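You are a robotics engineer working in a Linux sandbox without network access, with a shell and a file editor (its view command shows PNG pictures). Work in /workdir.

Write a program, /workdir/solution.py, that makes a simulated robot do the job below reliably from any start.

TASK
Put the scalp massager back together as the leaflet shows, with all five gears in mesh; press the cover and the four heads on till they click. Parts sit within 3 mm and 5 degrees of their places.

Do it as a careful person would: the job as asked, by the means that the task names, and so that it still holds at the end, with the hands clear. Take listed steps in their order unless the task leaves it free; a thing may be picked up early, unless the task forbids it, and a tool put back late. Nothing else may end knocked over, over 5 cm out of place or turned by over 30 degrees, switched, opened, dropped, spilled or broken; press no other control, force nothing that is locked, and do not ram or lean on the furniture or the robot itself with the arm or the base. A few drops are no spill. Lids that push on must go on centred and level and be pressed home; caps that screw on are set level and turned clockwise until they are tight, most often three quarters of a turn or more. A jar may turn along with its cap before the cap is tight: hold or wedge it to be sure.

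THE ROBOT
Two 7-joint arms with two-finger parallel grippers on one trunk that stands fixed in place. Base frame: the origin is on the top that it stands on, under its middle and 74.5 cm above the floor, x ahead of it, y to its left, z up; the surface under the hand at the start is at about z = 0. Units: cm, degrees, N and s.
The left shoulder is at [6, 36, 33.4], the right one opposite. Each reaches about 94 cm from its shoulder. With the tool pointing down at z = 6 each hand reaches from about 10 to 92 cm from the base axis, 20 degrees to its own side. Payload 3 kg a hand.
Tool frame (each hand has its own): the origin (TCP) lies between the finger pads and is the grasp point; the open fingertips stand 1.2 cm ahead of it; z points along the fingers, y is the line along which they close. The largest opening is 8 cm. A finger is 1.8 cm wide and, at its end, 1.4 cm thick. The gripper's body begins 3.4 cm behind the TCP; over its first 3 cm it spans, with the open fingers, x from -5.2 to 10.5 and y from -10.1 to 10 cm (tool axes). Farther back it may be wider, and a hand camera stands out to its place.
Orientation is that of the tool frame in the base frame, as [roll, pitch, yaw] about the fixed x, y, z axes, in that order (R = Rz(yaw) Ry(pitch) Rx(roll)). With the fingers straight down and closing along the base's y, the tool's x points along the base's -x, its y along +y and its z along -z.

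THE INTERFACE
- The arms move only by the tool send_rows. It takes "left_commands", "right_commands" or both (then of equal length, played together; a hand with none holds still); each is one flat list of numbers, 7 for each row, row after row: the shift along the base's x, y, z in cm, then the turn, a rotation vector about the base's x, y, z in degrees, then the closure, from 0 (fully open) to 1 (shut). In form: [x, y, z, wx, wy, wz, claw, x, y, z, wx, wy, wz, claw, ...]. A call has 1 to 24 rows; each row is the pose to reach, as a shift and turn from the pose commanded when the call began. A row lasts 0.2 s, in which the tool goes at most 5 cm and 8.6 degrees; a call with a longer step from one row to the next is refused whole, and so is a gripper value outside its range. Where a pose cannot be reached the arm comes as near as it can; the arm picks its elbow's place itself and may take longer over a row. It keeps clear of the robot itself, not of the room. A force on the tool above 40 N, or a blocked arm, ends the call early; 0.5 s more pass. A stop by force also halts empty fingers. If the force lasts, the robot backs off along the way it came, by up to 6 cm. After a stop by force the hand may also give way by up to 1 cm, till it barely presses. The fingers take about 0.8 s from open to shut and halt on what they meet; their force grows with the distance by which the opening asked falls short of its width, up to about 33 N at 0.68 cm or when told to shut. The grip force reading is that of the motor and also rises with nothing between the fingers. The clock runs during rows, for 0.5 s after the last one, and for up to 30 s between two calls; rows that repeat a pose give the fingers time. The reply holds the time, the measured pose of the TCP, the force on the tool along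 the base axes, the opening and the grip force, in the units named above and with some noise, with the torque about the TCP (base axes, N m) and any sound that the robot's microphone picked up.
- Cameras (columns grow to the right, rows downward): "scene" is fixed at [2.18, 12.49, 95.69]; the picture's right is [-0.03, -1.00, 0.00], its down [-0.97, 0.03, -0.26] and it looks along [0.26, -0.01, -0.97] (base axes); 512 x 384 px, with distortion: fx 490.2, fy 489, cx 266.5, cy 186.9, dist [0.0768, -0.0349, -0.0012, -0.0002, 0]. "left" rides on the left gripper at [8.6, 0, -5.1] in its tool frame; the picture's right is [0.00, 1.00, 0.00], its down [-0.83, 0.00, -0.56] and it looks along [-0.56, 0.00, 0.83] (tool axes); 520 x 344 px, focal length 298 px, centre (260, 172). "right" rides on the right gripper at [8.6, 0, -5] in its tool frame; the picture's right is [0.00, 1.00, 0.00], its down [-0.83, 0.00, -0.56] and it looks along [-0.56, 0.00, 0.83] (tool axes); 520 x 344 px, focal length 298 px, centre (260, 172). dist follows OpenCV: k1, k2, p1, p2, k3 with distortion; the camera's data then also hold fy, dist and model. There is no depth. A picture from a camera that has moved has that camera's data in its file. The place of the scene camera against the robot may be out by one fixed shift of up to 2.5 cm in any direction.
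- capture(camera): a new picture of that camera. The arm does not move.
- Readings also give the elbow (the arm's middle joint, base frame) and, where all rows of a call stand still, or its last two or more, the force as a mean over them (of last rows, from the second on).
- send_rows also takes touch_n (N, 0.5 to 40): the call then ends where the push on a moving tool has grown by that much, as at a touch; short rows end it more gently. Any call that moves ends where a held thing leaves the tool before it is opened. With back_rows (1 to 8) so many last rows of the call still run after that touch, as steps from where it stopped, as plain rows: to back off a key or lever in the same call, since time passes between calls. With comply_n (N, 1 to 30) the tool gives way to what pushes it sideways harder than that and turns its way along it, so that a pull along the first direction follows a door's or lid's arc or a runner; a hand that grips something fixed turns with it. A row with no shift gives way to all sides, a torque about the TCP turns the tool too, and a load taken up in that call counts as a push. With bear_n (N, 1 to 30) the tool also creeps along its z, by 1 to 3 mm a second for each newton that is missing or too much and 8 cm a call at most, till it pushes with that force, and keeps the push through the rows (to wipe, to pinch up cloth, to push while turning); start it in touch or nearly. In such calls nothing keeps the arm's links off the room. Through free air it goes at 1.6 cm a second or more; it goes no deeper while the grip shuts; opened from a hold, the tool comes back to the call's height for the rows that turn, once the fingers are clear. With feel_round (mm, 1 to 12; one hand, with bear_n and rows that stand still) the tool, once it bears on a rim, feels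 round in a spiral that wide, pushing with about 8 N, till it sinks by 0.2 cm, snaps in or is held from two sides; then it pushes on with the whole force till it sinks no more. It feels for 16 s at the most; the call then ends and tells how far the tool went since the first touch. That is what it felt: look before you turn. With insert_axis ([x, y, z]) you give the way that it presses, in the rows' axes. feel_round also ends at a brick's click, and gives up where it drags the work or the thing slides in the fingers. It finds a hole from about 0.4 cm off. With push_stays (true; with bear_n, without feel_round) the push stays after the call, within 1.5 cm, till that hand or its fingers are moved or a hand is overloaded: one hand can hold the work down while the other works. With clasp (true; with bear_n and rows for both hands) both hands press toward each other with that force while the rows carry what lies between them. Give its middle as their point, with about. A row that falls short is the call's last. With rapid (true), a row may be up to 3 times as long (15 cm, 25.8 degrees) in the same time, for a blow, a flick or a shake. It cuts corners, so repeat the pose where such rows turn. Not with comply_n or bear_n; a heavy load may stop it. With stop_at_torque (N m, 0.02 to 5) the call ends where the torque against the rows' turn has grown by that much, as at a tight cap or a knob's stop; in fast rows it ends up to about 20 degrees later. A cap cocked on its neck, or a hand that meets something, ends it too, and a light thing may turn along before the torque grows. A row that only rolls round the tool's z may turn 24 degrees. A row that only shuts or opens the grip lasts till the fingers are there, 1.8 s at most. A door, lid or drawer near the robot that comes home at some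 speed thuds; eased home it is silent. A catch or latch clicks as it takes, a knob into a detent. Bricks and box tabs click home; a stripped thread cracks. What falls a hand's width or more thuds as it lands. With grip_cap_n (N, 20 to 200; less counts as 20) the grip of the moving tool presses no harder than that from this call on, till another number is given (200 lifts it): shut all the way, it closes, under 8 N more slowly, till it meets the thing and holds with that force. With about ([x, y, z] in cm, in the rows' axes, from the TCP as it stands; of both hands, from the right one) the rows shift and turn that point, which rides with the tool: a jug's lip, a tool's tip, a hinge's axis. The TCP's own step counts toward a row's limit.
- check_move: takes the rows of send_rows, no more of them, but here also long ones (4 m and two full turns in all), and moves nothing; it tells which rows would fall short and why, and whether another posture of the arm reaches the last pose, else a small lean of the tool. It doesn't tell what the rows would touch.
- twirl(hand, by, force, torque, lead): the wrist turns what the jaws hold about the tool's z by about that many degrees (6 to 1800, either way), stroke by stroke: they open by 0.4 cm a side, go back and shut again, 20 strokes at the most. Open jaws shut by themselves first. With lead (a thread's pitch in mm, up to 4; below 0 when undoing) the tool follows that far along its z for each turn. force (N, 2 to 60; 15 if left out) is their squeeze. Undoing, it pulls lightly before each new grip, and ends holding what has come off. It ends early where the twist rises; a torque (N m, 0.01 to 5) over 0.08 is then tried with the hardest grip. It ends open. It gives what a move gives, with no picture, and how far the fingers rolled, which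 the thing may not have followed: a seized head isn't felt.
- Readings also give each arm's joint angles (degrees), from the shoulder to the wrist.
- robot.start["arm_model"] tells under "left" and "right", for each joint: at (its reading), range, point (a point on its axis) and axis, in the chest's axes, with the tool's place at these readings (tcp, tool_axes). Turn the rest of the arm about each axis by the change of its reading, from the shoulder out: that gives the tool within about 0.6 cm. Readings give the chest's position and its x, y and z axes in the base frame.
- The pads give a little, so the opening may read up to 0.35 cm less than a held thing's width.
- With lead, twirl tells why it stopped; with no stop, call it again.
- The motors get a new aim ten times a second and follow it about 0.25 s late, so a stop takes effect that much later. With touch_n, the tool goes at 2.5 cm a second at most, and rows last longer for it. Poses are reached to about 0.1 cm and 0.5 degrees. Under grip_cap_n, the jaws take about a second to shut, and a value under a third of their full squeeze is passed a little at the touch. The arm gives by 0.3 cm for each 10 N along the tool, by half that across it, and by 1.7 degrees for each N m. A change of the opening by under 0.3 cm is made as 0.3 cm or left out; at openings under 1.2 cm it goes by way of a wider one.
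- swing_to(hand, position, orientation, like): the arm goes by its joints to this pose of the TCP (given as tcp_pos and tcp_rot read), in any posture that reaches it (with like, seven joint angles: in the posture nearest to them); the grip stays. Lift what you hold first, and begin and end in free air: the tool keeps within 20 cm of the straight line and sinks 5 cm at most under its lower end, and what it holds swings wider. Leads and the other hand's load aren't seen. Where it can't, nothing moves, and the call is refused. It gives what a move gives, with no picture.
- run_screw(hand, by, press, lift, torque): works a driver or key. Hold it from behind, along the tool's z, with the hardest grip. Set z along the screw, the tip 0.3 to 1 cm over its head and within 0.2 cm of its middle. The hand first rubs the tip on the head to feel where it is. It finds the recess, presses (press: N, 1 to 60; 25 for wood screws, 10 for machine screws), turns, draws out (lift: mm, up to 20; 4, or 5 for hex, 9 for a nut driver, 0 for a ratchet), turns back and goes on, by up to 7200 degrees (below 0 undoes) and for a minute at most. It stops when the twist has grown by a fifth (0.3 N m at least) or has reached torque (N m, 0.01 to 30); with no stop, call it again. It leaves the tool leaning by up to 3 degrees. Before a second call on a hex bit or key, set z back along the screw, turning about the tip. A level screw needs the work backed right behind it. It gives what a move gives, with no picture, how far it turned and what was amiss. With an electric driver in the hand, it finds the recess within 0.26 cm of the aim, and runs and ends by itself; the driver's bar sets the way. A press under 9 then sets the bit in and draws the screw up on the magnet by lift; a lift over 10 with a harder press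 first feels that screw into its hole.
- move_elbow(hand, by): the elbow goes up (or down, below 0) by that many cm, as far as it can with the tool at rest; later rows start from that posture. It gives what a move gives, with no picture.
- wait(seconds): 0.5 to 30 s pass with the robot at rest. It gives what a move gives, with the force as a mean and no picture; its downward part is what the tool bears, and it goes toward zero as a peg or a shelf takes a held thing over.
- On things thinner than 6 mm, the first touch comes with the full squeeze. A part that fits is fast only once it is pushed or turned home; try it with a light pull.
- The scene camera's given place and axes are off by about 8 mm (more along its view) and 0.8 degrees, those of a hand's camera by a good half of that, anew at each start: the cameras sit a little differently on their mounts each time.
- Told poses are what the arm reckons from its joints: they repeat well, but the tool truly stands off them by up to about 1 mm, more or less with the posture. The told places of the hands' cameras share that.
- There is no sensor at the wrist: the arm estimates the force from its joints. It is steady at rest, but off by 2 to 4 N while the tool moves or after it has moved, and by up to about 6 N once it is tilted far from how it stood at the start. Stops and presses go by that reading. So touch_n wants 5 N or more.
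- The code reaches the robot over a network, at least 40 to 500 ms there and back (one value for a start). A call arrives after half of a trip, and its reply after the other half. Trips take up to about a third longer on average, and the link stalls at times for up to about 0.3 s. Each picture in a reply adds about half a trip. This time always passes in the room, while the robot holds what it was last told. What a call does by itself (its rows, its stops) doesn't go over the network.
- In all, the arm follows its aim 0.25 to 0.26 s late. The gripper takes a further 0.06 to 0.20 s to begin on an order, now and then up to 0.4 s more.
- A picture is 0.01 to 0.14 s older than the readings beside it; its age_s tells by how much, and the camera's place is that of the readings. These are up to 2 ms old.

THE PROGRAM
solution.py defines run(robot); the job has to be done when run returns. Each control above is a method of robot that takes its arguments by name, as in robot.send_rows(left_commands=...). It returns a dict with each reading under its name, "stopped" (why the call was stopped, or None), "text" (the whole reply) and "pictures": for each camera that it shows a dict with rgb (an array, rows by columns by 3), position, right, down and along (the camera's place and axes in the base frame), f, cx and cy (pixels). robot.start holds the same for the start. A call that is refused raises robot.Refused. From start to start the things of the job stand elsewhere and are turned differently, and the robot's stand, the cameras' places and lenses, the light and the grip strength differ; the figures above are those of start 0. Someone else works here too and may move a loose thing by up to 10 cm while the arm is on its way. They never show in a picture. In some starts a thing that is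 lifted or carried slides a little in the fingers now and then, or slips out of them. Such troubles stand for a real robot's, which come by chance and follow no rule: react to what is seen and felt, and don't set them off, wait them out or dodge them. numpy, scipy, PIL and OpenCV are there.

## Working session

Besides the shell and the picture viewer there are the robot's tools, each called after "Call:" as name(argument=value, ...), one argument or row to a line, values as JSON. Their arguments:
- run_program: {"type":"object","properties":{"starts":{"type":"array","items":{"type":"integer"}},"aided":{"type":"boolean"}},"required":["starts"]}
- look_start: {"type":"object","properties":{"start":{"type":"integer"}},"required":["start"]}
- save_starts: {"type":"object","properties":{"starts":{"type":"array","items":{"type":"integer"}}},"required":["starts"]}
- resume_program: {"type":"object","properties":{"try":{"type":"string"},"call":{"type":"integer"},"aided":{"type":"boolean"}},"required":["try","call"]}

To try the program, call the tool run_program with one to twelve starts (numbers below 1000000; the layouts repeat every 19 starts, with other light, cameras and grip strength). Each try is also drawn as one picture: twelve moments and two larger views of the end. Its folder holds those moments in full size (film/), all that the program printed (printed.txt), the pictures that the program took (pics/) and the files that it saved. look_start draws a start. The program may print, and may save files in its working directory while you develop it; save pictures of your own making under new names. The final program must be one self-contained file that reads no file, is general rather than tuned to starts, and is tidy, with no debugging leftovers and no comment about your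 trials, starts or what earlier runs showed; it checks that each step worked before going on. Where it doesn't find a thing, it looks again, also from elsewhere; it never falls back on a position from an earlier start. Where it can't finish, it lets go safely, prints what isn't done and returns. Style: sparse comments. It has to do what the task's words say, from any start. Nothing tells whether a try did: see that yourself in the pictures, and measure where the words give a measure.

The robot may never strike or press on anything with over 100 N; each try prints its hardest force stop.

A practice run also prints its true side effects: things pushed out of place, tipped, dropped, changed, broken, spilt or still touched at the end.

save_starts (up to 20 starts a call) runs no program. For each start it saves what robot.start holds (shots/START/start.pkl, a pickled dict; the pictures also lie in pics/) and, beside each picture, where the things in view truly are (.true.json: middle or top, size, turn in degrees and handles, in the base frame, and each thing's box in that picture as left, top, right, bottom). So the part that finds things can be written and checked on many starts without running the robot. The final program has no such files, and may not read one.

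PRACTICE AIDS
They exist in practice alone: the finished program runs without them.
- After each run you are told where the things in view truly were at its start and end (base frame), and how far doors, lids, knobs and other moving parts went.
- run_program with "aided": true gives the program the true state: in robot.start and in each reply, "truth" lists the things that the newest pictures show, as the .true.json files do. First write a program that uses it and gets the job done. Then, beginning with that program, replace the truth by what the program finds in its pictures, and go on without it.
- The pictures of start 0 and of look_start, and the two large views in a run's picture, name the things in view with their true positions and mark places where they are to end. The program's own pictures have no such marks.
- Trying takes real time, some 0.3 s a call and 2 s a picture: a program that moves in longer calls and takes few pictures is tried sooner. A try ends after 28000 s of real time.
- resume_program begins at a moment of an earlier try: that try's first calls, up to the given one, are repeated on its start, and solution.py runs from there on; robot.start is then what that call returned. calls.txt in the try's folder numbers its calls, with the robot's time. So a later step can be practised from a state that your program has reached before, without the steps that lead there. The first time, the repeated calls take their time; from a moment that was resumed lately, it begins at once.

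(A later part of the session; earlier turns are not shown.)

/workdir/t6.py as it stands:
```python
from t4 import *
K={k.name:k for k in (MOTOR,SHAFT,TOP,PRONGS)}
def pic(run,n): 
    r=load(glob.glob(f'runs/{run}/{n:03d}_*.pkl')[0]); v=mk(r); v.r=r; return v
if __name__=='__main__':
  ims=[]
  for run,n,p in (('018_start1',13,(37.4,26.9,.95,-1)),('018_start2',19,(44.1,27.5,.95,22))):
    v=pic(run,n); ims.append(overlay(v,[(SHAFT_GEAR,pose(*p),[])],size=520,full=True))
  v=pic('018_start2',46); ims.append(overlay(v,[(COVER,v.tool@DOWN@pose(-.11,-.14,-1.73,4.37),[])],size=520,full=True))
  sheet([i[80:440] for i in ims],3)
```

```bash
cd /workdir && cat hand.py && cat build.sh cfg.py inj.py dbg.py
```

```text
# ---------------------------------------------------------------- arms

class Setback(Exception):
    """A step that went wrong and may be tried again."""


class Hand:
    def __init__(self, robot, side):
        self.robot, self.side = robot, side
        self.sign = 1 if side == "left" else -1
        self.reading = robot.start
        self.mount = inv(self.tool) @ told_pose(robot.start["pictures"][side])
        self.correction = None
        self.aim = self.tool
        self.closure = 0.0
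        self.kind = None      # what it holds
        self.held = None      # the pose of that in the tool's frame
        self.snapped = False

    def get(self, name):
        return self.reading[f"{self.side}_{name}"]

    @property
    def tool(self):
        T = pose(*self.get("tcp_pos"))
        T[:3, :3] = Rotation.from_euler("xyz", self.get("tcp_rot"), degrees=True).as_matrix()
        return T

    @property
    def width(self):
        return self.get("gripper_width")

    @property
    def force(self):
        return np.array(self.get("contact_force"), float)

    def yaw(self, T):
        """The yaw of a tool pose, counted within the wrist's range."""
        return wrap(yaw_of(T @ DOWN) + 105 * self.sign) - 105 * self.sign

    def turns_to(self, T):
        return -35 < -self.sign * self.yaw(T) < 230

    def command(self, rows):
        return {f"{self.side}_commands": [float(v) for row in rows for v in (*row, self.closure)]}

    def line(self, start, goal, shares):
        """Poses between two, turning the way that the wrist can."""
        yaws = [self.yaw(T) for T in (start, goal)]
        ends = [[*T[:3, 3], a, *turn_of(pose(yaw=-a) @ T @ DOWN)] for a, T in zip(yaws, (start, goal))]
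        return [pose(*x[:4]) @ rigid([0, 0, 0], x[4:]) @ DOWN for x in np.stack([1 - shares, shares], 1) @ ends]

    def route(self, goal):
        """Poses to pass on the way to the goal: the hand travels high and upright."""
        height = TRAVEL + (self.kind.radius if self.kind else 0)
        high = [pose(z=max(0, height + 0.08 * lean_of(T) - T[2, 3])) @ T for T in (self.aim, goal)]
        stops = [high[0], *(upright(T[:3, 3], self.yaw(T)) for T in high if lean_of(T) > 20), high[1]]
        return [T for T in stops if not any(np.allclose(T, end, atol=0.3) for end in (self.aim, goal))] + [goal]

    def reaches(self, goal, *further):
        stops = [self.aim, *self.route(goal), *further]
        rows = []
        for T in (T for leg in zip(stops, stops[1:]) for T in self.line(*leg, np.arange(1, 4) / 3)):
            turn = turn_of(T @ inv(self.aim))
            ways = turn, turn - 360 * turn / (norm(turn) + 1e-9)
            swept = (self.yaw(T) - self.yaw(self.aim)) * UP
            rows.append((*(T[:3, 3] - self.aim[:3, 3]), *min(ways, key=lambda way: norm(way - swept))))
        return "short" not in self.robot.check_move(**self.command(rows))["text"]

    def send(self, poses, pushing=False, **options):
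        """Runs the poses as rows; tells whether it came to the last one."""
        rows = [(*(T[:3, 3] - self.aim[:3, 3]), *turn_of(T @ inv(self.aim))) for T in poses]
        self.reading = self.robot.send_rows(**self.command(rows), **options)
        self.snapped |= any(sound in str(self.reading.get("heard")) for sound in ("snap", "click"))
        astray = "out of reach" in self.reading["text"] or (not pushing and distance(self.tool, poses[-1]) > 0.5)
        done = not (self.reading["stopped"] or astray)
        self.aim = poses[-1] if done else self.tool
        log_send(self, poses, options, done)  #DBG
        if self.kind and self.width < 0.25:
            name, self.kind = self.kind.name, None
            raise Setback(f"the {name} slipped out of the fingers")
        return done

    def move(self, goal, speed=3.0, **options):
        """Straight to the pose, easing in and out; speed in cm per row."""
        fine = self.line(self.aim, goal, np.array([0, 0.01]))
        rows = 100 * max(distance(*fine) / speed, norm(turn_of(fine[1] @ inv(fine[0]))) / 7.5)
        weights = np.ones(int(np.ceil(rows)) + 1)
        weights[[0, -1]] = 0.5
        poses = self.line(self.aim, goal, np.append(np.cumsum(weights) / weights.sum(), 1))
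        return all(self.send(call, **options) for call in np.array_split(np.array(poses), (len(poses) + 23) // 24))

    def go(self, goal, speed=3.0, **options):
        if not self.move(goal, speed, **options):
            raise Setback(f"the {self.side} hand was held up on its way")

    def rise(self, z):
        for _ in range(3):
            if self.tool[2, 3] < z - 0.5:
                self.move(pose(z=z - self.aim[2, 3]) @ self.aim, 2.0)

    def travel(self, goal):
        self.rise(TRAVEL)
        for T in self.route(goal):
            self.go(T)

    def visit(self, goal):
        """Goes to the pose if it can, and tells whether it did."""
        self.rise(TRAVEL)
        return self.reaches(goal) and all(self.move(T) for T in self.route(goal))

    def grip(self, width):
        self.kind = None
        self.closure = 1 - width / 8
        self.send([self.aim] * 3, pushing=True)

    def look(self):
        picture = self.robot.capture(camera=self.side)["pictures"][self.side]
        view = View(picture, np.eye(4) if self.correction is None else self.correction)
        view.tool = view.told @ inv(self.mount)
        view.blockers = [(Shape(fingers(self.width)), view.tool)]
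        log_view(self, view)  #DBG
        return view


#!/bin/bash
cd /workdir
if [ "$1" = final ]; then cat core.py hand.py job.py | grep -v '#DBG' > solution.py; else cat core.py hand.py job.py dbg.py $2 > solution.py; fi
python3 -m py_compile solution.py && wc -l solution.py
SEED=1; GROUPS=[[0,1,2],[3,4]]; STOP=6

_insert = Job.insert
_st = {}
def insert(self, step):
    hand = self.hand
    if not _st:
        r = np.random.default_rng(int(np.asarray(hand.robot.start['pictures']['scene']['rgb'], np.int64).sum()) + SEED)
        _st.update(rng=r, todo={int(r.choice(g)) for g in GROUPS})
    i, r = STEPS.index(step), _st['rng']
    if i >= STOP and not _st['todo']:
        for s in self.bench.todo: self.bench.fitted[s] = pose()
        raise SystemExit
    if i not in _st['todo']:
        return _insert(self, step)
    _st['todo'].remove(i)
    kind, seat = step[0], self.bench.seat(*step)
    goal = self.over_seat(seat, kind.height + 2)
    hand.rise(goal[2, 3])
    d = max(0, r.uniform(-2, 9))
    way = unit(goal[:3, 3] - hand.aim[:3, 3])
    if d == 0:
        goal = self.over_seat(seat, r.uniform(kind.entry + .3, kind.height + 2))
        hand.go(goal, 2.5); rows = [goal] * 3; k = 0
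    else:
        hand.go(pose(*-(d + 3) * way) @ goal, 2.5)
        rows = [pose(*-x * way) @ goal for x in [*np.arange(d + 2, 0, -2.2), 0, 0]]; k = 1
    cmd = [float(v) for j, T in enumerate(rows) for v in (*(T - hand.aim)[:3, 3], 0, 0, 0, 1 if j < k else 1 - (hand.width + 1) / 8)]
    hand.reading = hand.robot.send_rows(**{hand.side + '_commands': cmd})
    hand.aim, hand.kind, hand.closure = hand.tool, None, 1 - (hand.width + 1) / 8
    raise Setback(f'INJECTED {kind.name} {i} at {d:.1f}')
Job.insert = insert
_run = run
def run(robot):
    try: _run(robot)
    except SystemExit: print('assembled up to stop')


import pickle, sys
np.set_printoptions(suppress=True, linewidth=220, precision=2)
_log = open('log.txt', 'w'); _n = [0, 0]
def vec(T): return np.round(np.r_[T[:3, 3], turn_of(T)], 2)
def log(*a):
    _print(*a, file=_log); _log.flush()
_print = print
def print(*a):
    _print(*a); log('!!!', *a)
def log_send(h, poses, options, done):
    odd = [l[:130] for l in h.reading['text'].split('\n') if l.startswith(('heard', 'stopped')) or 'out of reach' in l]
    odd = [l for l in odd if 'as much as was asked' not in l]
    if odd or (not done and 'pushing' not in options and 'touch_n' not in options) or (not done and options.get('touch_n') == 8):
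        log('   >', h.side, h.reading['clock'], 'at', h.tool[:3, 3], 'for', poses[-1][:3, 3], 'w', h.width, odd)
def log_view(h, v):
    _n[0] += 1; tag = sys._getframe(2).f_code.co_name
    pickle.dump(dict(rgb=v.rgb, told=v.told, tool=v.tool, C=np.eye(4) if h.correction is None else h.correction, w=h.width,
                     kind=h.kind and h.kind.name, held=h.held), open(f'{_n[0]:03d}_{tag}.pkl', 'wb'))
    v.n = _n[0]
    log(f'  [{_n[0]} {tag} t={h.reading["clock"]}]')
def log_stray(b, views, kind, place):
    pickle.dump(dict(H=b.housing, leaflet=b.leaflet, fitted={STEPS.index(k): v for k, v in b.fitted.items()}, loose=[(k.name, T) for k, T in b.loose], phase=b.phase,
                     views=[v.n for v in views], kind=kind.name, place=place), open(f'stray_{_n[0]:03d}_{len(b.loose)}_{views[0].n}.pkl', 'wb'))
```

```bash
cd /workdir && sed -n 1,420p job.py
```

```text
# ---------------------------------------------------------------- what is where

STEPS = [(MOTOR, 0), *((SHAFT, k) for k in range(4)), (TOP, 0), *((PRONGS, k) for k in range(4))]
LOOKOUTS = [(22, 15, 0), (25, 27, 10), (25, 2, -10), (34, 15, 0)]


def standing(T):
    return tilt_of(T) < 6 and abs(T[2, 3] - BOARD) < 0.35


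def standoff(tool):
    """The pose from which the hand goes in along its fingers."""
    return tool @ pose(z=-np.clip((TRAVEL - tool[2, 3]) / -tool[2, 2], 7, 11))


class Bench:
    """What the robot has seen of the housing, the parts and the leaflet."""

    def __init__(self):
        self.housing = None
        self.leaflet = None
        self.loose = []     # kind and pose of what lies about
        self.fitted = {}    # by step: the pose, in the housing's frame, of what is in place
        self.phase = 0.0    # the yaw at which a shaft gear meshes
        self.spots = []     # places where parts have stood on the board
        self.doubted = []   # places that need a closer look than the first

    @property
    def todo(self):
        return [step for step in STEPS if step not in self.fitted]

    @property
    def wanted(self):
        return self.todo[0][0]

    @property
    def covered(self):
        return (TOP, 0) in self.fitted

    @property
    def mark(self):
        return LID if self.covered else OPENING

    def missing(self, kind):
        return sum(k is kind for k, _ in self.todo) - sum(k is kind for k, _ in self.loose)

    def seat(self, kind, corner):
        place = PITCH * heading(45 + 90 * corner)[:2]
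        return {MOTOR: pose(z=FLOOR, yaw=15 - self.phase), SHAFT: pose(*place, FLOOR, self.phase),
                TOP: pose(z=RIM), PRONGS: pose(*place, RIM + 0.65)}[kind]

    def built(self, housing, without=None):
        """The gears and heads that stand in and on the housing."""
        return [(step[0].shape, housing @ seat) for step, seat in self.fitted.items() if step not in (without, (TOP, 0))]

    def known(self, without=None):
        return [(CLOSED if self.covered else WALL, self.housing), *self.built(self.housing),
                *((kind.shape, T) for kind, T in self.loose if T is not without)]

    def obstacles(self, without=None):
        fixed = [SIDES, DECK + (RIM + 0.32) * UP, LID.points] if self.covered else [SIDES, DECK + FLOOR * UP, PINS]
        return np.vstack([apply(self.housing, np.vstack(fixed)), *(apply(T, shape.points) for shape, T in self.known(without)[1:])])

    def clearance(self, tool, width, obstacles, floor=BOARD):
        """How far the hand keeps from the obstacles; below zero if it meets the floor or the leaflet."""
        shape = gripper(round(width, 1))
        corners = np.vstack([*shape.clouds, WRIST])
        ahead, _, up = apply(inv(self.leaflet), np.vstack([apply(T, corners) for T in (tool, standoff(tool))])).T
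        if up.min() + BOARD < floor + 0.15 or (ahead - 0.3 * up)[up < 29].max() > -1:
            return -1.0
        local = apply(inv(tool), obstacles)
        return shape.gap(local[local[:, 2] < 2.7])

    def in_front(self, point):
        return self.leaflet is None or apply(inv(self.leaflet), np.append(point[:2], 0))[0] < 0

    def find_housing(self, view):
        places = view.blobs(BODY, BOARD) + (view.blobs(TOP, BOARD + RIM) if self.covered else [])
        starts = [(pose(*place, BOARD), 0) for place in places if self.in_front(place)]
        before = pose() if self.housing is None else self.housing
        best, found = BODY.match - 0.1 * self.covered, None
        for T, credit in starts + [(before, 0.15)] * (self.housing is not None):
            T, score = view.locate(CLOSED if self.covered else HOUSING, T, 4, 90)
            if score + credit > best:
                best, found = score + credit, T
        log('   find_housing', found is not None and vec(found), round(best, 2))  #DBG
        if found is None:
            return False
        self.housing = pose(*found[:3, 3], yaw_of(before) + wrap(yaw_of(found) - yaw_of(before), 90))
        self.track_housing(view)
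        return True

    def track_housing(self, view, blockers=()):
        T, score = view.locate(self.mark, self.housing, 1.0, 0, [*self.built(self.housing), *blockers])
        log('   housing', vec(T), round(score, 2))  #DBG
        seen = score > (0.35 if self.covered else 0.6)
        if seen:
            self.housing = T
        return seen

    def find_parts(self, views):
        """Adds what stands upright on the board; gives the places and kinds of patches that stay unexplained."""
        blockers, odd = [(HOUSING, self.housing), *self.built(self.housing)], []
        doubted = [(self.housing, 11.5), *((P, 2.5) for P in self.doubted)] if len(views) < 2 else []
        for kind, view in product((MOTOR, SHAFT, TOP, PRONGS), views):
            places = filter(self.in_front, view.blobs(kind, BOARD)) if self.missing(kind) else []
            finds = [view.locate(kind.shape, pose(*place, BOARD), 1 + 0.3 * kind.radius, kind.period, blockers) for place in places]
            if len(views) > 1:
                finds = [refine(views, kind.shape, T, LEVEL, blockers) for T, _ in finds]
            for T, score in sorted(finds, key=lambda find: -find[1]):
                if any(distance(T, P) < radius for P, radius in [(self.housing, 6), *((P, 2.4) for _, P in self.loose)]):
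                    continue
                if score > kind.match + 0.1 * (len(views) > 1) and self.missing(kind) and all(distance(T, P) > radius for P, radius in doubted):
                    self.loose.append((kind, T))
                    self.spots.append(T[:2, 3])
                else:
                    odd.append((kind, T))
                log('      part', kind.name, T[:2, 3].round(1), round(score, 2), len(views), bool(self.loose) and self.loose[-1][1] is T)  #DBG
        return odd

    def find_stray(self, views, kind, place):
        span = 1.5 * max(kind.radius, 1.8)
        ticks = [k * span for k in (-2.7, -0.9, 0.9, 2.7) if abs(k) * span < 9]
        tiles = []
        for point in box(ticks, ticks, [0]) + apply(inv(self.housing), place) * [1, 1, 0]:
            out = np.abs(point).max()
            heights = [RIM + 0.3 * kind.radius + 1.3 * self.covered] * bool(out - span < 4) + [1.4] * bool(out + span > 6.5)
            tiles += [(apply(self.housing, point + z * UP), span) for z in heights]
        seats = [self.housing @ pose(z=0.5) @ self.seat(*step) for step in self.todo if step[0] is kind]
        log_stray(self, views, kind, place)  #DBG
        T = find_stray(views, kind, tiles, seats, self.known())
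        if T is None or not self.in_front(T[:3, 3]):
            return False
        if standing(T):
            T, _ = refine(views, kind.shape, pose(*T[:2, 3], BOARD, yaw_of(T)), LEVEL, self.known())
        self.loose.append((kind, T))
        return True

    def sits(self, views, step):
        """Checks by sight that a part is in its place, and notes how it is turned."""
        kind, seat = step[0], self.seat(*step)
        blockers = self.built(self.housing, step) + ([] if kind.catch else [(WALL, self.housing)])
        finds = [view.locate(kind.shape, self.housing @ seat, 0.6, kind.period, blockers) for view in views]
        T, score = refine(views, kind.shape, max(finds, key=lambda find: find[1])[0], (0.5, 0.5, 0.3, 3, 3, 10), blockers)
        off = inv(self.housing @ seat) @ T
        log('   inspect', vec(off), round(score, 2), kind.name, step[1])  #DBG
        if score < max(kind.match, 0.3) or norm(off[:3, 3]) > 0.4 or tilt_of(off) > 5:
            return False
        turn = wrap(yaw_of(off), kind.period)
        self.fitted[step] = seat @ pose(yaw=turn)
        self.phase += {MOTOR: -turn, SHAFT: turn}.get(kind, 0)
        return not kind.catch or abs(turn) < 5

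    def unseated(self, views, steps):
        """Those of the parts that the views do not show in their places."""
        if not [view for view in views if self.track_housing(view)]:
            raise Setback("the housing is not where it was")
        return [step for step in steps if not self.sits(views, step)]


# ---------------------------------------------------------------- the job

@dataclass
class Grasp:
    tool: np.ndarray
    width: float
    cost: float
    opening: float = 0


def any_grasps(kind, part):
    """Ways to take a part however it lies; cheaper where it can be stood up afterwards."""
    spins = [pose(yaw=a) for a in range(0, 360, 10)]
    ways = [(pose(z=z) @ pitched(a) @ pose(z=back) @ DOWN, width, a, 0.2 * rank + 0.2 * back)
            for rank, (z, width) in enumerate(kind.holds) for a in range(-180, 180, 6) for back in (0, 0.4, 0.8)]
    if not kind.catch:
        ways += [(pose(2.05, 0, 0.33) @ pitched(90) @ pose(yaw=a) @ DOWN, 0.65, 180, 0) for a in (-90, 90)]
    for T, width, slant, cost in ways:
        jaws = gripper(round(width + 0.3, 1))
        if min(jaws.gap(apply(inv(T), kind.shape.points)), kind.shape.gap(apply(T, jaws.points))) > 0.05:
            tilt = abs(slant - np.clip(slant, *LEANS))
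            for tool in part @ spins @ T:
                if lean_of(tool) < LEANS[1] and abs(tool[2, 1]) < 0.45:
                    yield Grasp(tool, width, cost + 0.005 * lean_of(tool) + np.clip(0.04 * (tilt - 25), 0, 1.3))


class Job:
    def __init__(self, robot):
        self.hands = [Hand(robot, "right"), Hand(robot, "left")]
        self.hand = self.hands[0]
        self.bench = Bench()
        self.trouble = None     # where the hand was at the last setback

    # ---- arms

    def clear_the_view(self):
        for hand in self.hands[::-1]:
            hand.rise(36)
            hand.move(upright([32, 58 if hand.side == "left" else 15, 36], 0))

    def use(self, hand):
        """Parks the other hand."""
        if hand is self.hand:
            return
        self.hand.rise(TRAVEL)
        gate = upright([40, 36, 30], 0)
        if hand.side == "left":
            self.hand.go(upright([28, 0, 28], 0))
            self.hand.go(upright([32, -25, 35], 0))
            self.hand = hand
            hand.go(gate)
        else:
            self.hand.go(gate)
            self.hand.go(upright([32, 58, 35], 0))
            self.hand = hand

    # ---- looking

    def lookouts(self):
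        hand = self.hand
        for x, y, yaw in LOOKOUTS:
            if hand.visit(upright([x, y, 28], yaw)):
                view = hand.look()
                if hand.kind:
                    view.blockers.append((hand.kind.shape, view.tool @ hand.held))
                yield view

    def circle(self, place):
        """Up to three steep views of a place from different sides."""
        hand, views = self.hand, []
        hand.closure = 0.0
        for yaw in (-25, 90, 205, 150, 30, 60, 0):
            goal = upright([*place[:2, 3], 17], -hand.sign * yaw, 18)
            if len(views) < 3 and self.bench.clearance(goal, 8, np.zeros((0, 3))) > 0 and hand.visit(goal):
                views.append(hand.look())
        return views

    def calibrate(self):
        hand, bench, views = self.hand, self.bench, []
        for yaw, aside in ((0, 3), (0, -3), (70, 0), (140, 0)):
            yaw *= -hand.sign
            hand.travel(upright([*(bench.housing[:2, 3] + aside * heading(yaw + 90)[:2]), TRAVEL], yaw))
            view = hand.look()
            view.blockers += bench.built(bench.housing) + [(kind.shape, T) for kind, T in bench.loose]
            T = view.search(bench.mark, [pose(z=z) @ bench.housing for z in np.arange(-1.6, 1.7, 0.2)], 2)
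            for _ in range(2):
                T, score = refine([view], bench.mark, T, (1, 1, 0.5, 0.5, 0.5, 10))
            if score < (0.4 if bench.covered else 0.6):
                raise Setback("the housing is not where it was")
            views.append((view, T))
        correction, housing, error = calibrate(views, bench.mark, pose(*T[:2, 3], BOARD, yaw_of(T)))
        log('cal', hand.side, vec(correction), vec(housing), round(error, 2))  #DBG
        if error > 0.9 or norm(correction[:3, 3]) > 2:
            raise Setback("the views of the housing do not agree")
        hand.correction, bench.housing = correction, housing

    def survey(self):
        """Finds the housing and the loose parts, and checks the gears that are in."""
        bench = self.bench
        self.use(self.hands[0])
        hand, found, odd = self.hand, False, []
        hand.closure, bench.loose = 0.0, []
        for view in self.lookouts():
            found = found or bench.find_housing(view)
            if not found:
                continue
            if hand.correction is None:
                self.calibrate()
                view.correct(hand.correction)
            if bench.leaflet is None:
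                bench.leaflet = view.white_wall(bench.housing, [(HOUSING, bench.housing)])
            odd += bench.find_parts([view])
            log('survey', vec(bench.housing), 'leaflet', vec(bench.leaflet), [(k.name[0], *T[:2, 3].round(1).tolist()) for k, T in bench.loose])  #DBG
            if not any(bench.missing(kind) for kind, _ in STEPS):
                break
        if not found:
            raise Setback("no housing is to be seen")
        in_doubt = bench.missing(bench.wanted) or (bench.fitted and not bench.wanted.catch)
        views = self.circle(bench.housing) if in_doubt else []
        if views and not bench.wanted.catch:
            self.check_gears(views)
        self.search(bench.wanted, views, odd)

    def check_gears(self, views):
        """Takes gears that have left their pins off the record and notes any that has fallen onto one."""
        bench = self.bench
        were_in = list(bench.fitted)
        out = bench.unseated(views, were_in + [step for step in bench.todo if bench.missing(step[0]) and not step[0].catch])
        return [bench.fitted.pop(step) for step in out if step in were_in]

    def search(self, kind, views, odd):
        """Looks closely for parts that have fallen over or lie in, on or behind the housing."""
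        bench = self.bench
        odd += bench.find_parts(views)
        last = bench.housing if self.trouble is None else self.trouble
        places = [bench.housing]
        beside = [bench.housing @ pose(yaw=a) @ pose(8.5) for a in range(0, 360, 90)]
        for group in ([last], [T for k, T in odd if k is kind], beside):
            for T in sorted(group, key=lambda T: distance(T, last)):
                if all(norm(T[:2, 3] - P[:2, 3]) > 6 for P in places):
                    places.append(T)
        for place in places[:8]:
            if bench.missing(kind):
                close = views if place is bench.housing else self.circle(place)
                while len(close) > 1 and bench.missing(kind) and bench.find_stray(close, kind, place[:3, 3]):
                    pass

    def sight_held(self, view):
        """Follows the part in the fingers: it may have turned, sunk or tilted."""
        hand = self.hand
        kind, before = hand.kind, view.tool @ hand.held
        turns = np.arange(-kind.period / 2, kind.period / 2, 5)
        best = -1.0
        for depths, slack, doubt in (([0], LEVEL, 0), ([-0.15, -0.4, -0.7], (0.5, 0.5, 0.5, 0, 0, 10), 0.05), ([0, -0.3], FREE, 0.12)):
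            T = view.search(kind.shape, [before @ pose(z=z, yaw=a) for a in turns for z in depths], 0.5)
            for _ in range(2):
                T, score = refine([view], kind.shape, T, slack)
            if score - doubt > best:
                best, found = score - doubt, T
        log('   held', vec(DOWN @ inv(view.tool) @ found), round(best, 2), 'w', hand.width)  #DBG
        if best < 0.8 * kind.match:
            raise Setback(f"the {kind.name} is not seen to sit well in the fingers")
        hand.held = inv(view.tool) @ found

    # ---- taking a part

    def stance(self, hand, kind, seat):
        """The tool's yaw at the seat: the fingers close across the line to the middle."""
        across = 0 if kind is TOP else 135 if kind is MOTOR else -hand.sign * np.degrees(np.arctan2(seat[1, 3], seat[0, 3])) % 180
        return yaw_of(self.bench.housing) - hand.sign * across

    def direct_grasps(self, hand, kind, part, seat):
        """Ways to take a standing part so that it can be fitted at once."""
        stance = self.stance(hand, kind, seat)
        ideal = stance + yaw_of(part) - yaw_of(self.bench.housing @ seat)
        for turn in np.arange(0, 360, 7.5):
            tool = upright(part[:3, 3] + kind.grasp * UP, ideal + turn)
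            mismatch = abs(wrap(turn, kind.period))
            if mismatch < 16:
                yield Grasp(tool, kind.width, mismatch * (0.3 if kind is TOP else 0.05) + 0.002 * abs(hand.yaw(tool) - stance))

    def choose(self, hand, grasps, part, floor):
        """The best grasp that is clear and within the hand's reach, or None."""
        obstacles, clear = self.bench.obstacles(part), []
        for grasp in grasps:
            gap = self.bench.clearance(grasp.tool, grasp.width + 0.7, obstacles, floor) if hand.turns_to(grasp.tool) else 0
            if gap > 0.08:
                grasp.opening = grasp.width + np.clip(2 * gap - 0.3, 0.7, 2)
                clear.append((grasp.cost - 2 * min(gap, 0.5) - 0.5 * min(gap, 2), gap, grasp))
        tried = []
        for cost, gap, grasp in sorted(clear, key=lambda choice: choice[0]):
            tool = grasp.tool
            if len(tried) < 20 and all(norm(turn_of(tool @ inv(T))) > 12 for T in tried):
                tried.append(tool)
                self.use(hand)
                outward = unit((tool[:3, 3] - [6, 36 * hand.sign, 0]) * [1, 1, 0])
                if hand.reaches(standoff(tool), *(pose(*k * outward) @ tool for k in (-0.7, 0.7))):
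                    log('   grasp', hand.side, len(clear), len(tried), 'gap', round(gap, 2), 'cost', round(cost, 2), 'w', grasp.width, 'yaw', round(hand.yaw(tool)), 'lean', round(lean_of(tool)), 'rel', round(tilt_of(inv(part) @ tool @ DOWN)))  #DBG
                    return grasp
        return None

    def plan(self, kind, seat):
        """A part, a grasp, and whether the part can go from there straight to its seat."""
        bench = self.bench
        parts = [T for k, T in bench.loose if k is kind]
        for part in sorted(parts, key=lambda T: (standing(T), -round(T[2, 3]), distance(T, bench.housing))):
            floor = min(BOARD, apply(part, kind.shape.points)[:, 2].min() + 0.2)
            for direct, hand in product([True, False] if standing(part) else [False], self.hands):
                grasps = self.direct_grasps(hand, kind, part, seat) if direct else any_grasps(kind, part)
                grasp = self.choose(hand, grasps, part, floor)
                if grasp:
                    return part, grasp, direct
        raise Setback(f"neither hand can get at a {kind.name}" if parts else f"no {kind.name} is to be seen")

    def fetch(self, kind, part, grasp, direct):
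        hand, bench = self.hand, self.bench
        if hand.correction is None:
            self.calibrate()
        log(kind.name, hand.side, vec(part), direct)  #DBG
        tool, blockers = grasp.tool, bench.known(part)
        bench.loose = [(k, T) for k, T in bench.loose if T is not part]
        bench.doubted.append(part)
        hand.closure = 1 - grasp.opening / 8
        hand.travel(standoff(tool))
        slack = LEVEL if standing(part) else (0.1, 0.1, 0.1, 2, 2, 10)
        for span, back in ((1.0, 2.6), (0.5, 0)):
            view = hand.look()
            found, score = view.locate(kind.shape, part, span, kind.period, blockers, slack)
            log('   found', vec(found), round(score, 2), 'moved', vec(inv(part) @ found))  #DBG
            if score < kind.match:
                raise Setback(f"the {kind.name} is not where it was")
            tool = swing(part[:3, 2], found[:3, 2], found[:3, 3]) @ pose(*(found - part)[:3, 3]) @ tool
            part = found
            lag = np.zeros(3) if back else (hand.aim - view.tool)[:3, 3]
            if not hand.move(pose(*lag) @ tool @ pose(z=-back), 0.5, touch_n=8) and (direct or back):
                raise Setback(f"the fingers met something on their way to the {kind.name}")
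        before = hand.tool
        hand.grip(0)
        if not grasp.width - (0.37 if direct else 0.8) < hand.width < grasp.width + (0.15 if direct else 0.5) or hand.width < 0.3:
            hand.grip(grasp.opening)
            hand.move(standoff(hand.aim))
            raise Setback(f"the fingers did not close on the {kind.name}")
        bench.doubted = [T for T in bench.doubted if distance(T, part) > 4]
        offset = inv(before) @ part
        hand.kind = kind
        hand.held = DOWN @ pose(-offset[0, 3], 0, -offset[2, 3], yaw_of(DOWN @ offset)) if direct else offset
        if direct:
            self.sight_held(hand.look())

    # ---- putting it aside

    def free_spots(self, kind):
        bench = self.bench
        spots = np.array(bench.spots)
        spots = np.unique(((spots[:, None] + spots) / 2).reshape(-1, 2).round(), axis=0)
        away = norm(spots - bench.housing[:2, 3], axis=1) - kind.radius
        room = np.min([norm(spots - T[:2, 3], axis=1) - k.radius for k, T in [(BODY, bench.housing), *bench.loose]], axis=0)
        merit = np.minimum(room - kind.radius, 5) - 0.3 * np.abs(away - 15) - 2 * np.maximum(10.5 - away, 0)
        best = []
        for spot in spots[np.argsort(-merit)]:
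```

```bash
cd /workdir && sed -n 420,900p job.py
```

```text
        for spot in spots[np.argsort(-merit)]:
            if len(best) < 4 and all(norm(spot - other) > 3 for other in best):
                best.append(spot)
        return best

    def can_retake(self, part, obstacles):
        """Whether a part that is let go like this stands up, or falls so that it can be stood up next time."""
        hand, azimuth = self.hand, np.degrees(np.arctan2(part[1, 2], part[0, 2]))
        ways = [upright([*part[:2, 3], BOARD + 2], azimuth + turn, lean) for turn, lean in ((0, 42), (180, -15))]
        return tilt_of(part) < 45 or any(hand.turns_to(T) and self.bench.clearance(T, 4, obstacles) > 0.6
                                         and hand.reaches(standoff(T), T) for T in ways)

    def rest(self, opening):
        """A tool pose that has the held part on a free spot, as upright as the hand allows."""
        hand, bench = self.hand, self.bench
        obstacles, spots = bench.obstacles(), self.free_spots(hand.kind)
        righting = turn_of(swing((DOWN @ hand.held)[:3, 2], UP))

        def resting(lean, spot, yaw):
            tool = pose(yaw=yaw) @ rigid([0, 0, 0], lean * righting / (norm(righting) + 1e-9)) @ DOWN
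            points = apply(tool @ hand.held, hand.kind.shape.points)
            return pose(*(spot - points.mean(0)[:2]), BOARD + 0.05 - points[:, 2].min()) @ tool

        yaws = sorted(-hand.sign * np.arange(0, 211, 30), key=lambda yaw: abs(yaw - hand.yaw(hand.aim)))
        leans = np.arange(min(norm(righting), LEANS[1]), -1e-6, -6)
        for way in product(leans, spots, yaws):
            clear = [T for T in (resting(*way), pose(z=0.5) @ resting(*way)) if bench.clearance(T, opening, obstacles) > 0.3]
            if clear and self.can_retake(clear[0] @ hand.held, obstacles) and hand.reaches(standoff(clear[0]), clear[0]):
                return clear[0]
        return resting(0, spots[0], yaws[0])

    def set_down(self):
        hand = self.hand
        if hand.aim[2, 3] < TRAVEL - 1:
            hand.move(standoff(hand.aim), 1.0)
        opening = max(hand.width + 1, 2 * min(hand.kind.radius, 1.8) + 1.2 if lean_of(hand.held) > 45 else 0)
        tool = self.rest(opening)
        part = tool @ hand.held
        log('   set down', vec(part), 'tilt', round(tilt_of(part)), 'lean', round(lean_of(tool)), 'yaw', round(hand.yaw(tool)), 'w', hand.width)  #DBG
        hand.travel(standoff(tool))
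        if hand.move(tool @ pose(z=-1.5), 0.5, touch_n=10):
            hand.move(tool, 0.3, touch_n=6)
        hand.grip(opening)
        hand.move(standoff(hand.aim), 1.0)
        self.trouble = part
        if tilt_of(part) > 45:
            self.bench.doubted.append(pose(*part[:2, 3], BOARD))

    # ---- fitting it

    def over_seat(self, seat, height):
        """The tool's pose that has the held part that high over the seat."""
        hand = self.hand
        target = pose(z=height) @ self.bench.housing @ seat
        stance = self.stance(hand, hand.kind, seat)
        off = stance + np.clip(hand.yaw(hand.aim) - stance, -3, 3) - yaw_of(target @ inv(hand.held) @ DOWN)
        return target @ pose(yaw=off - wrap(off, hand.kind.period)) @ inv(hand.held)

    def hover(self, seat, height, tolerance):
        """Lines the held part up over its seat by sight; gives the tool's true pose there."""
        hand = self.hand
        lag = np.zeros(3)
        for _ in range(4):
            hand.go(pose(*lag) @ self.over_seat(seat, height), 2.5)
            view = hand.look()
            self.sight_held(view)
            if not self.bench.track_housing(view, [(hand.kind.shape, view.tool @ hand.held)]):
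                raise Setback("the housing is not where it was")
            tool, goal = view.tool, self.over_seat(seat, height)
            gap = self.bench.clearance(self.over_seat(seat, 0), hand.width + 0.6, self.bench.obstacles())
            log('   hover', round(height, 1), 'off', vec(pose(*-goal[:3, 3]) @ tool @ inv(goal) @ pose(*goal[:3, 3])), 'gap', round(gap, 2))  #DBG
            if gap < -0.3 or lean_of(goal) > 12:
                raise Setback(f"the {hand.kind.name} has turned too far in the fingers")
            if distance(goal, tool) < tolerance and norm(turn_of(goal @ inv(tool))) < 8 * tolerance:
                return tool
            lag = (hand.aim - tool)[:3, 3]
        raise Setback(f"the {hand.kind.name} could not be lined up")

    def wiggle(self, radius):
        """Circles under a light push, so that a part that stands on an edge finds its way."""
        hand = self.hand
        twist = 0 if hand.kind is PRONGS else 1.5 if hand.kind is TOP else 6
        hand.send([pose(*radius * np.sin(np.pi * t) * heading(900 * t)[:2], -0.3) @ hand.aim @ pose(yaw=twist * np.sin(4 * np.pi * t))
                   for t in np.linspace(0, 1, 22)], pushing=True)

    def lower(self, kind, seat):
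        """Brings the held part down over its pin or pegs, as far as it goes without force."""
        hand = self.hand
        tool = self.hover(seat, kind.sighting, 0.25)
        goal = self.over_seat(seat, 0)
        home = hand.tool[2, 3] + goal[2, 3] - tool[2, 3]
        hand.go(pose(*(hand.aim - tool)[:3, 3]) @ pose(z=kind.entry + 0.2) @ goal, 0.5)
        for radius in (0.12, 0.2, 0.3, 0):
            hand.move(pose(z=home - 0.4 - hand.aim[2, 3]) @ hand.aim, 0.15, touch_n=6, pushing=True)
            log('   down', round(hand.tool[2, 3] - home, 2))  #DBG
            if hand.snapped or hand.tool[2, 3] - home < kind.catch + 0.22:
                return
            if radius:
                self.wiggle(radius)
        raise Setback(f"the {kind.name} does not go down")

    def press(self):
        hand = self.hand
        rest = hand.force
        for _ in range(25):
            push = hand.force - rest
            if hand.snapped or push[2] > 33:
                break
            hand.send([pose(*np.clip(0.01 * push[:2], -0.06, 0.06), -0.16) @ hand.aim] * 3, pushing=True)
        log('   press', push.round(1), hand.snapped, hand.tool[:3, 3].round(2))  #DBG
        if not hand.snapped:
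            raise Setback(f"the {hand.kind.name} did not click")
        if push[2] < 30:
            hand.send([pose(z=-0.15) @ hand.aim] * 3, pushing=True)

    def insert(self, step):
        hand, bench = self.hand, self.bench
        kind, seat = step[0], bench.seat(*step)
        hand.snapped = False
        hand.rise(self.over_seat(seat, kind.height + 2)[2, 3])
        self.hover(seat, kind.height + 2, 0.6)
        self.lower(kind, seat)
        if kind.catch:
            self.press()
            bench.fitted[step] = seat
        hand.kind = None
        hand.move(pose(*(hand.tool - hand.aim)[:3, 3]) @ hand.aim, pushing=True)
        hand.grip(kind.width + 0.6)
        hand.rise(TRAVEL)
        view = hand.look()
        if not bench.track_housing(view, [] if kind.catch else [(kind.shape, bench.housing @ seat)]):
            raise Setback("the housing is not where it was")
        if not bench.sits([view], step) and not kind.catch:
            raise Setback(f"the {kind.name} does not sit on its pin")

    # ---- the whole

    def advance(self):
        """Fits the next part, or only puts it where it can be taken well; tells which."""
        bench = self.bench
        step = bench.todo[0]
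        kind = step[0]
        if kind is TOP and any(k is TOP and standing(T) for k, T in bench.loose):
            self.use(self.hands[0])
            if self.check_gears(self.circle(bench.housing)):
                raise Setback("a gear has left its pin")
        part, grasp, direct = self.plan(kind, bench.seat(*step))
        self.fetch(kind, part, grasp, direct)
        if direct:
            self.insert(step)
        else:
            self.set_down()
        return direct

    def empty_the_hand(self):
        if self.hand.kind:
            next((view for view in self.lookouts() if self.bench.find_housing(view)), None)
            self.set_down()

    def assemble(self):
        bench = self.bench
        known, fruitless, most = False, 0, 0
        while bench.todo and fruitless < 10:
            try:
                if not known:
                    self.empty_the_hand()
                    self.survey()
                known = self.advance()
            except (Setback, self.hand.robot.Refused) as setback:
                print(f"Trying again: {setback}.")
                known, self.trouble = False, self.hand.tool
            fruitless = 0 if len(bench.fitted) > most else fruitless + 1
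            most = max(most, len(bench.fitted))

    def finish(self):
        """Lets go, takes a last look and withdraws; gives the steps that are not done."""
        bench = self.bench
        undone = bench.todo
        try:
            self.empty_the_hand()
            self.use(self.hands[0])
            if not undone:
                undone = bench.unseated(self.circle(bench.housing), [step for step in STEPS if step[0].catch])
            self.hand.travel(upright([24, 10, 34], 0))
        except (Setback, self.hand.robot.Refused) as setback:
            print(f"Stopped: {setback}.")
        return undone


def run(robot):
    job = Job(robot)
    job.clear_the_view()
    job.assemble()
    undone = job.finish()
    print("Not in place: " + ", ".join(kind.name for kind, _ in undone) if undone else "The massager is assembled.")
```

```bash
cd /workdir && export OMP_NUM_THREADS=1 OPENBLAS_NUM_THREADS=1 && ls runs | tail -20; cat ev.py; cat t17.py; cat sh1.py; cat t13.py
```

```text
021_start6
021_start7
021_start9
022_start17
022_start2
022_start5
022_start9
023_start1
023_start4
023_start7
023_start9
024_start11
024_start4
024_start7
024_start9
025_start1
025_start10
025_start12
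025_start3
025_start8
import sys,re,glob
# recovery events of a run, compact
for f in sorted(glob.glob(f'runs/{sys.argv[1]}*/log.txt')):
    L=[re.sub(' +',' ',l.strip()).replace('[ ','[').replace('array','') for l in open(f)]; print('==',f.split('/')[1]); pic=''; odd=False
    for i,t in enumerate(L):
        if t.startswith('['): pic=t.split()[0][1:]; continue
        m=re.match(r'(motor gear|shaft gear|cover|head) (right|left)',t)
        if t.startswith('!!!'): print(pic,t[4:].replace('Trying again: ','! '),'<-',L[i-1][:90] if 'INJ' not in t and 'assembled' not in t else ''); odd=True
        elif t.startswith('stray'): print(pic,' ',t.split(')] [')[0][:130])
        elif t.startswith('set down'): print(pic,' ',re.sub(r'\.\d+','',t))
        elif t.startswith('grasp') and (odd or L[i+1].endswith('False')): print(pic,' ',t,'|',re.sub(r'\.\d+','',L[i+1])[:60]); odd=odd and not L[i+1].endswith('True')
        elif t.startswith('>') and 'snap' not in t and 'left the tool' not in t: print(pic,' ',t[:170])
from t6 import *
import core,importlib
src=open('core.py').read()+open('hand.py').read()+open('job.py').read()
G={'__name__':'x'}; import types; m=types.ModuleType('x'); sys.modules['x']=m; exec(src,m.__dict__); G=m.__dict__
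G['vec']=lambda T: vec(T).round(1); G['log']=print; G['log_stray']=lambda *a:0
def view(run,n):
    r=load(glob.glob(f'runs/{run}/{n:03d}_*.pkl')[0]); T=r['told']
    v=m.View(dict(rgb=r['rgb'],position=T[:3,3],right=T[:3,0],down=T[:3,1],along=T[:3,2],f=F,cx=260,cy=172),r['C']); v.tool=r['tool']; v.blockers=[(m.Shape(m.fingers(r["w"])),v.tool)]; return v
def bench(H,n):
    b=m.Bench(); b.housing=pose(*H[:2],BOARD,H[2]); b.leaflet=b.housing@pose(19.6)
    for st in m.STEPS[:n]: b.fitted[st]=b.seat(*st)
    return b
if __name__=='__main__':
  ims=[]
  for run,ns,H,n,kind in (('024_start4',(52,53,54),(30.63,15.09,7.2),5,m.TOP),('024_start7',(85,86,87),(32.7,15.1,5),6,m.PRONGS)):
    views=[view(run,n_) for n_ in ns]; b=bench(H,n); t=time.time()
    b.find_stray(views,kind,b.housing[:3,3]); print(time.time()-t)
    ims+=[overlay(v,[(k.shape,T,b.known(T)) for k,T in b.loose],size=400,full=True) [60:340] for v in views]
  sheet(ims,3)
import sys,glob,pickle,cv2,numpy as np
d=sys.argv[1]; ids=sys.argv[3:]; cols=int(sys.argv[2]); ims=[]
for i in ids:
    f=glob.glob(f'{d}/{int(i):03d}_*.pkl')[0]; r=pickle.load(open(f,'rb')); im=r['rgb'][::-1,::-1]
    im=cv2.resize(np.ascontiguousarray(im[0:260,110:410]),None,fx=1.4,fy=1.4,interpolation=cv2.INTER_CUBIC)
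    cv2.putText(im,f.split('/')[-1],(3,14),0,.5,(255,255,0),1); ims.append(im)
while len(ims)%cols: ims.append(ims[0]*0)
cv2.imwrite('pics/v1.png',np.vstack([np.hstack(ims[i:i+cols]) for i in range(0,len(ims),cols)])[...,::-1])
from t6 import *
import re,core
def cases(pat):
    for f in sorted(glob.glob(f'runs/{pat}*/log.txt')):
        run=f.split('/')[1]; L=open(f).read().split('\n'); st=load(f'runs/{run}/state.pkl'); k=0
        for i,l in enumerate(L):
            if l.startswith('DROP'):
                ns=[int(x.split('[')[1].split()[0]) for x in L[i+1:i+8] if 'run t=' in x][:3]
                yield run,k,K[re.match(r'DROP ([a-z ]+) \[',l)[1]],[pic(run,n) for n in ns],st; k+=1
ims=[];prev=[]
for run,k,kind,views,st in cases(sys.argv[1]):
    t=time.time()
    if k==0: prev=[]
    cov=len(st['fitted'])>5; H=st['H']; fit=[(K[n].shape,H@s) for n,s in st['fitted']]
    H,_=refine(views,LID if cov else OPENING,views[0].locate(LID if cov else OPENING,H,1)[0],LEVEL)
    fit=[(K[n].shape,H@s) for n,s in st['fitted']]
    known=fit+[(HOUSING if cov else WALL,H)]
    if k==0: prev=[]
    prev=[(sh,refine(views,sh,T,FREE,known)[0]) for sh,T in prev]; known+=prev
    tiles=[(apply(H,np.array([x,y,(RIM+.3 if cov else FLOOR)+1.6])),2.6) for x in (-2.4,2.4) for y in (-2.4,2.4)]
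    tiles+=[(apply(H,8.2*heading(a)+[0,0,1.4]),2.8) for a in range(0,360,36)]
    core.vec=lambda T: apply(T,np.array([0,0,kind.height/2])).round(1); core.log=lambda *a: msg.append(a); msg=[]
    T=find_stray(views,kind,tiles,[],known[len(fit):len(fit)+1]+known[:len(fit)]+known[len(fit)+1:])
    print(run[4:],k,*msg[0][2:],round(time.time()-t),flush=True)
    if T is not None:
        prev.append((kind.shape,T)); v=max(views,key=lambda v:len(v.contour(kind.shape,T,known)[0]))
        ims.append(overlay(v,[(kind.shape,T,known)],size=200,label=f'{run[9:]}.{k}'))
sheet(ims,9,sys.argv[2])
```

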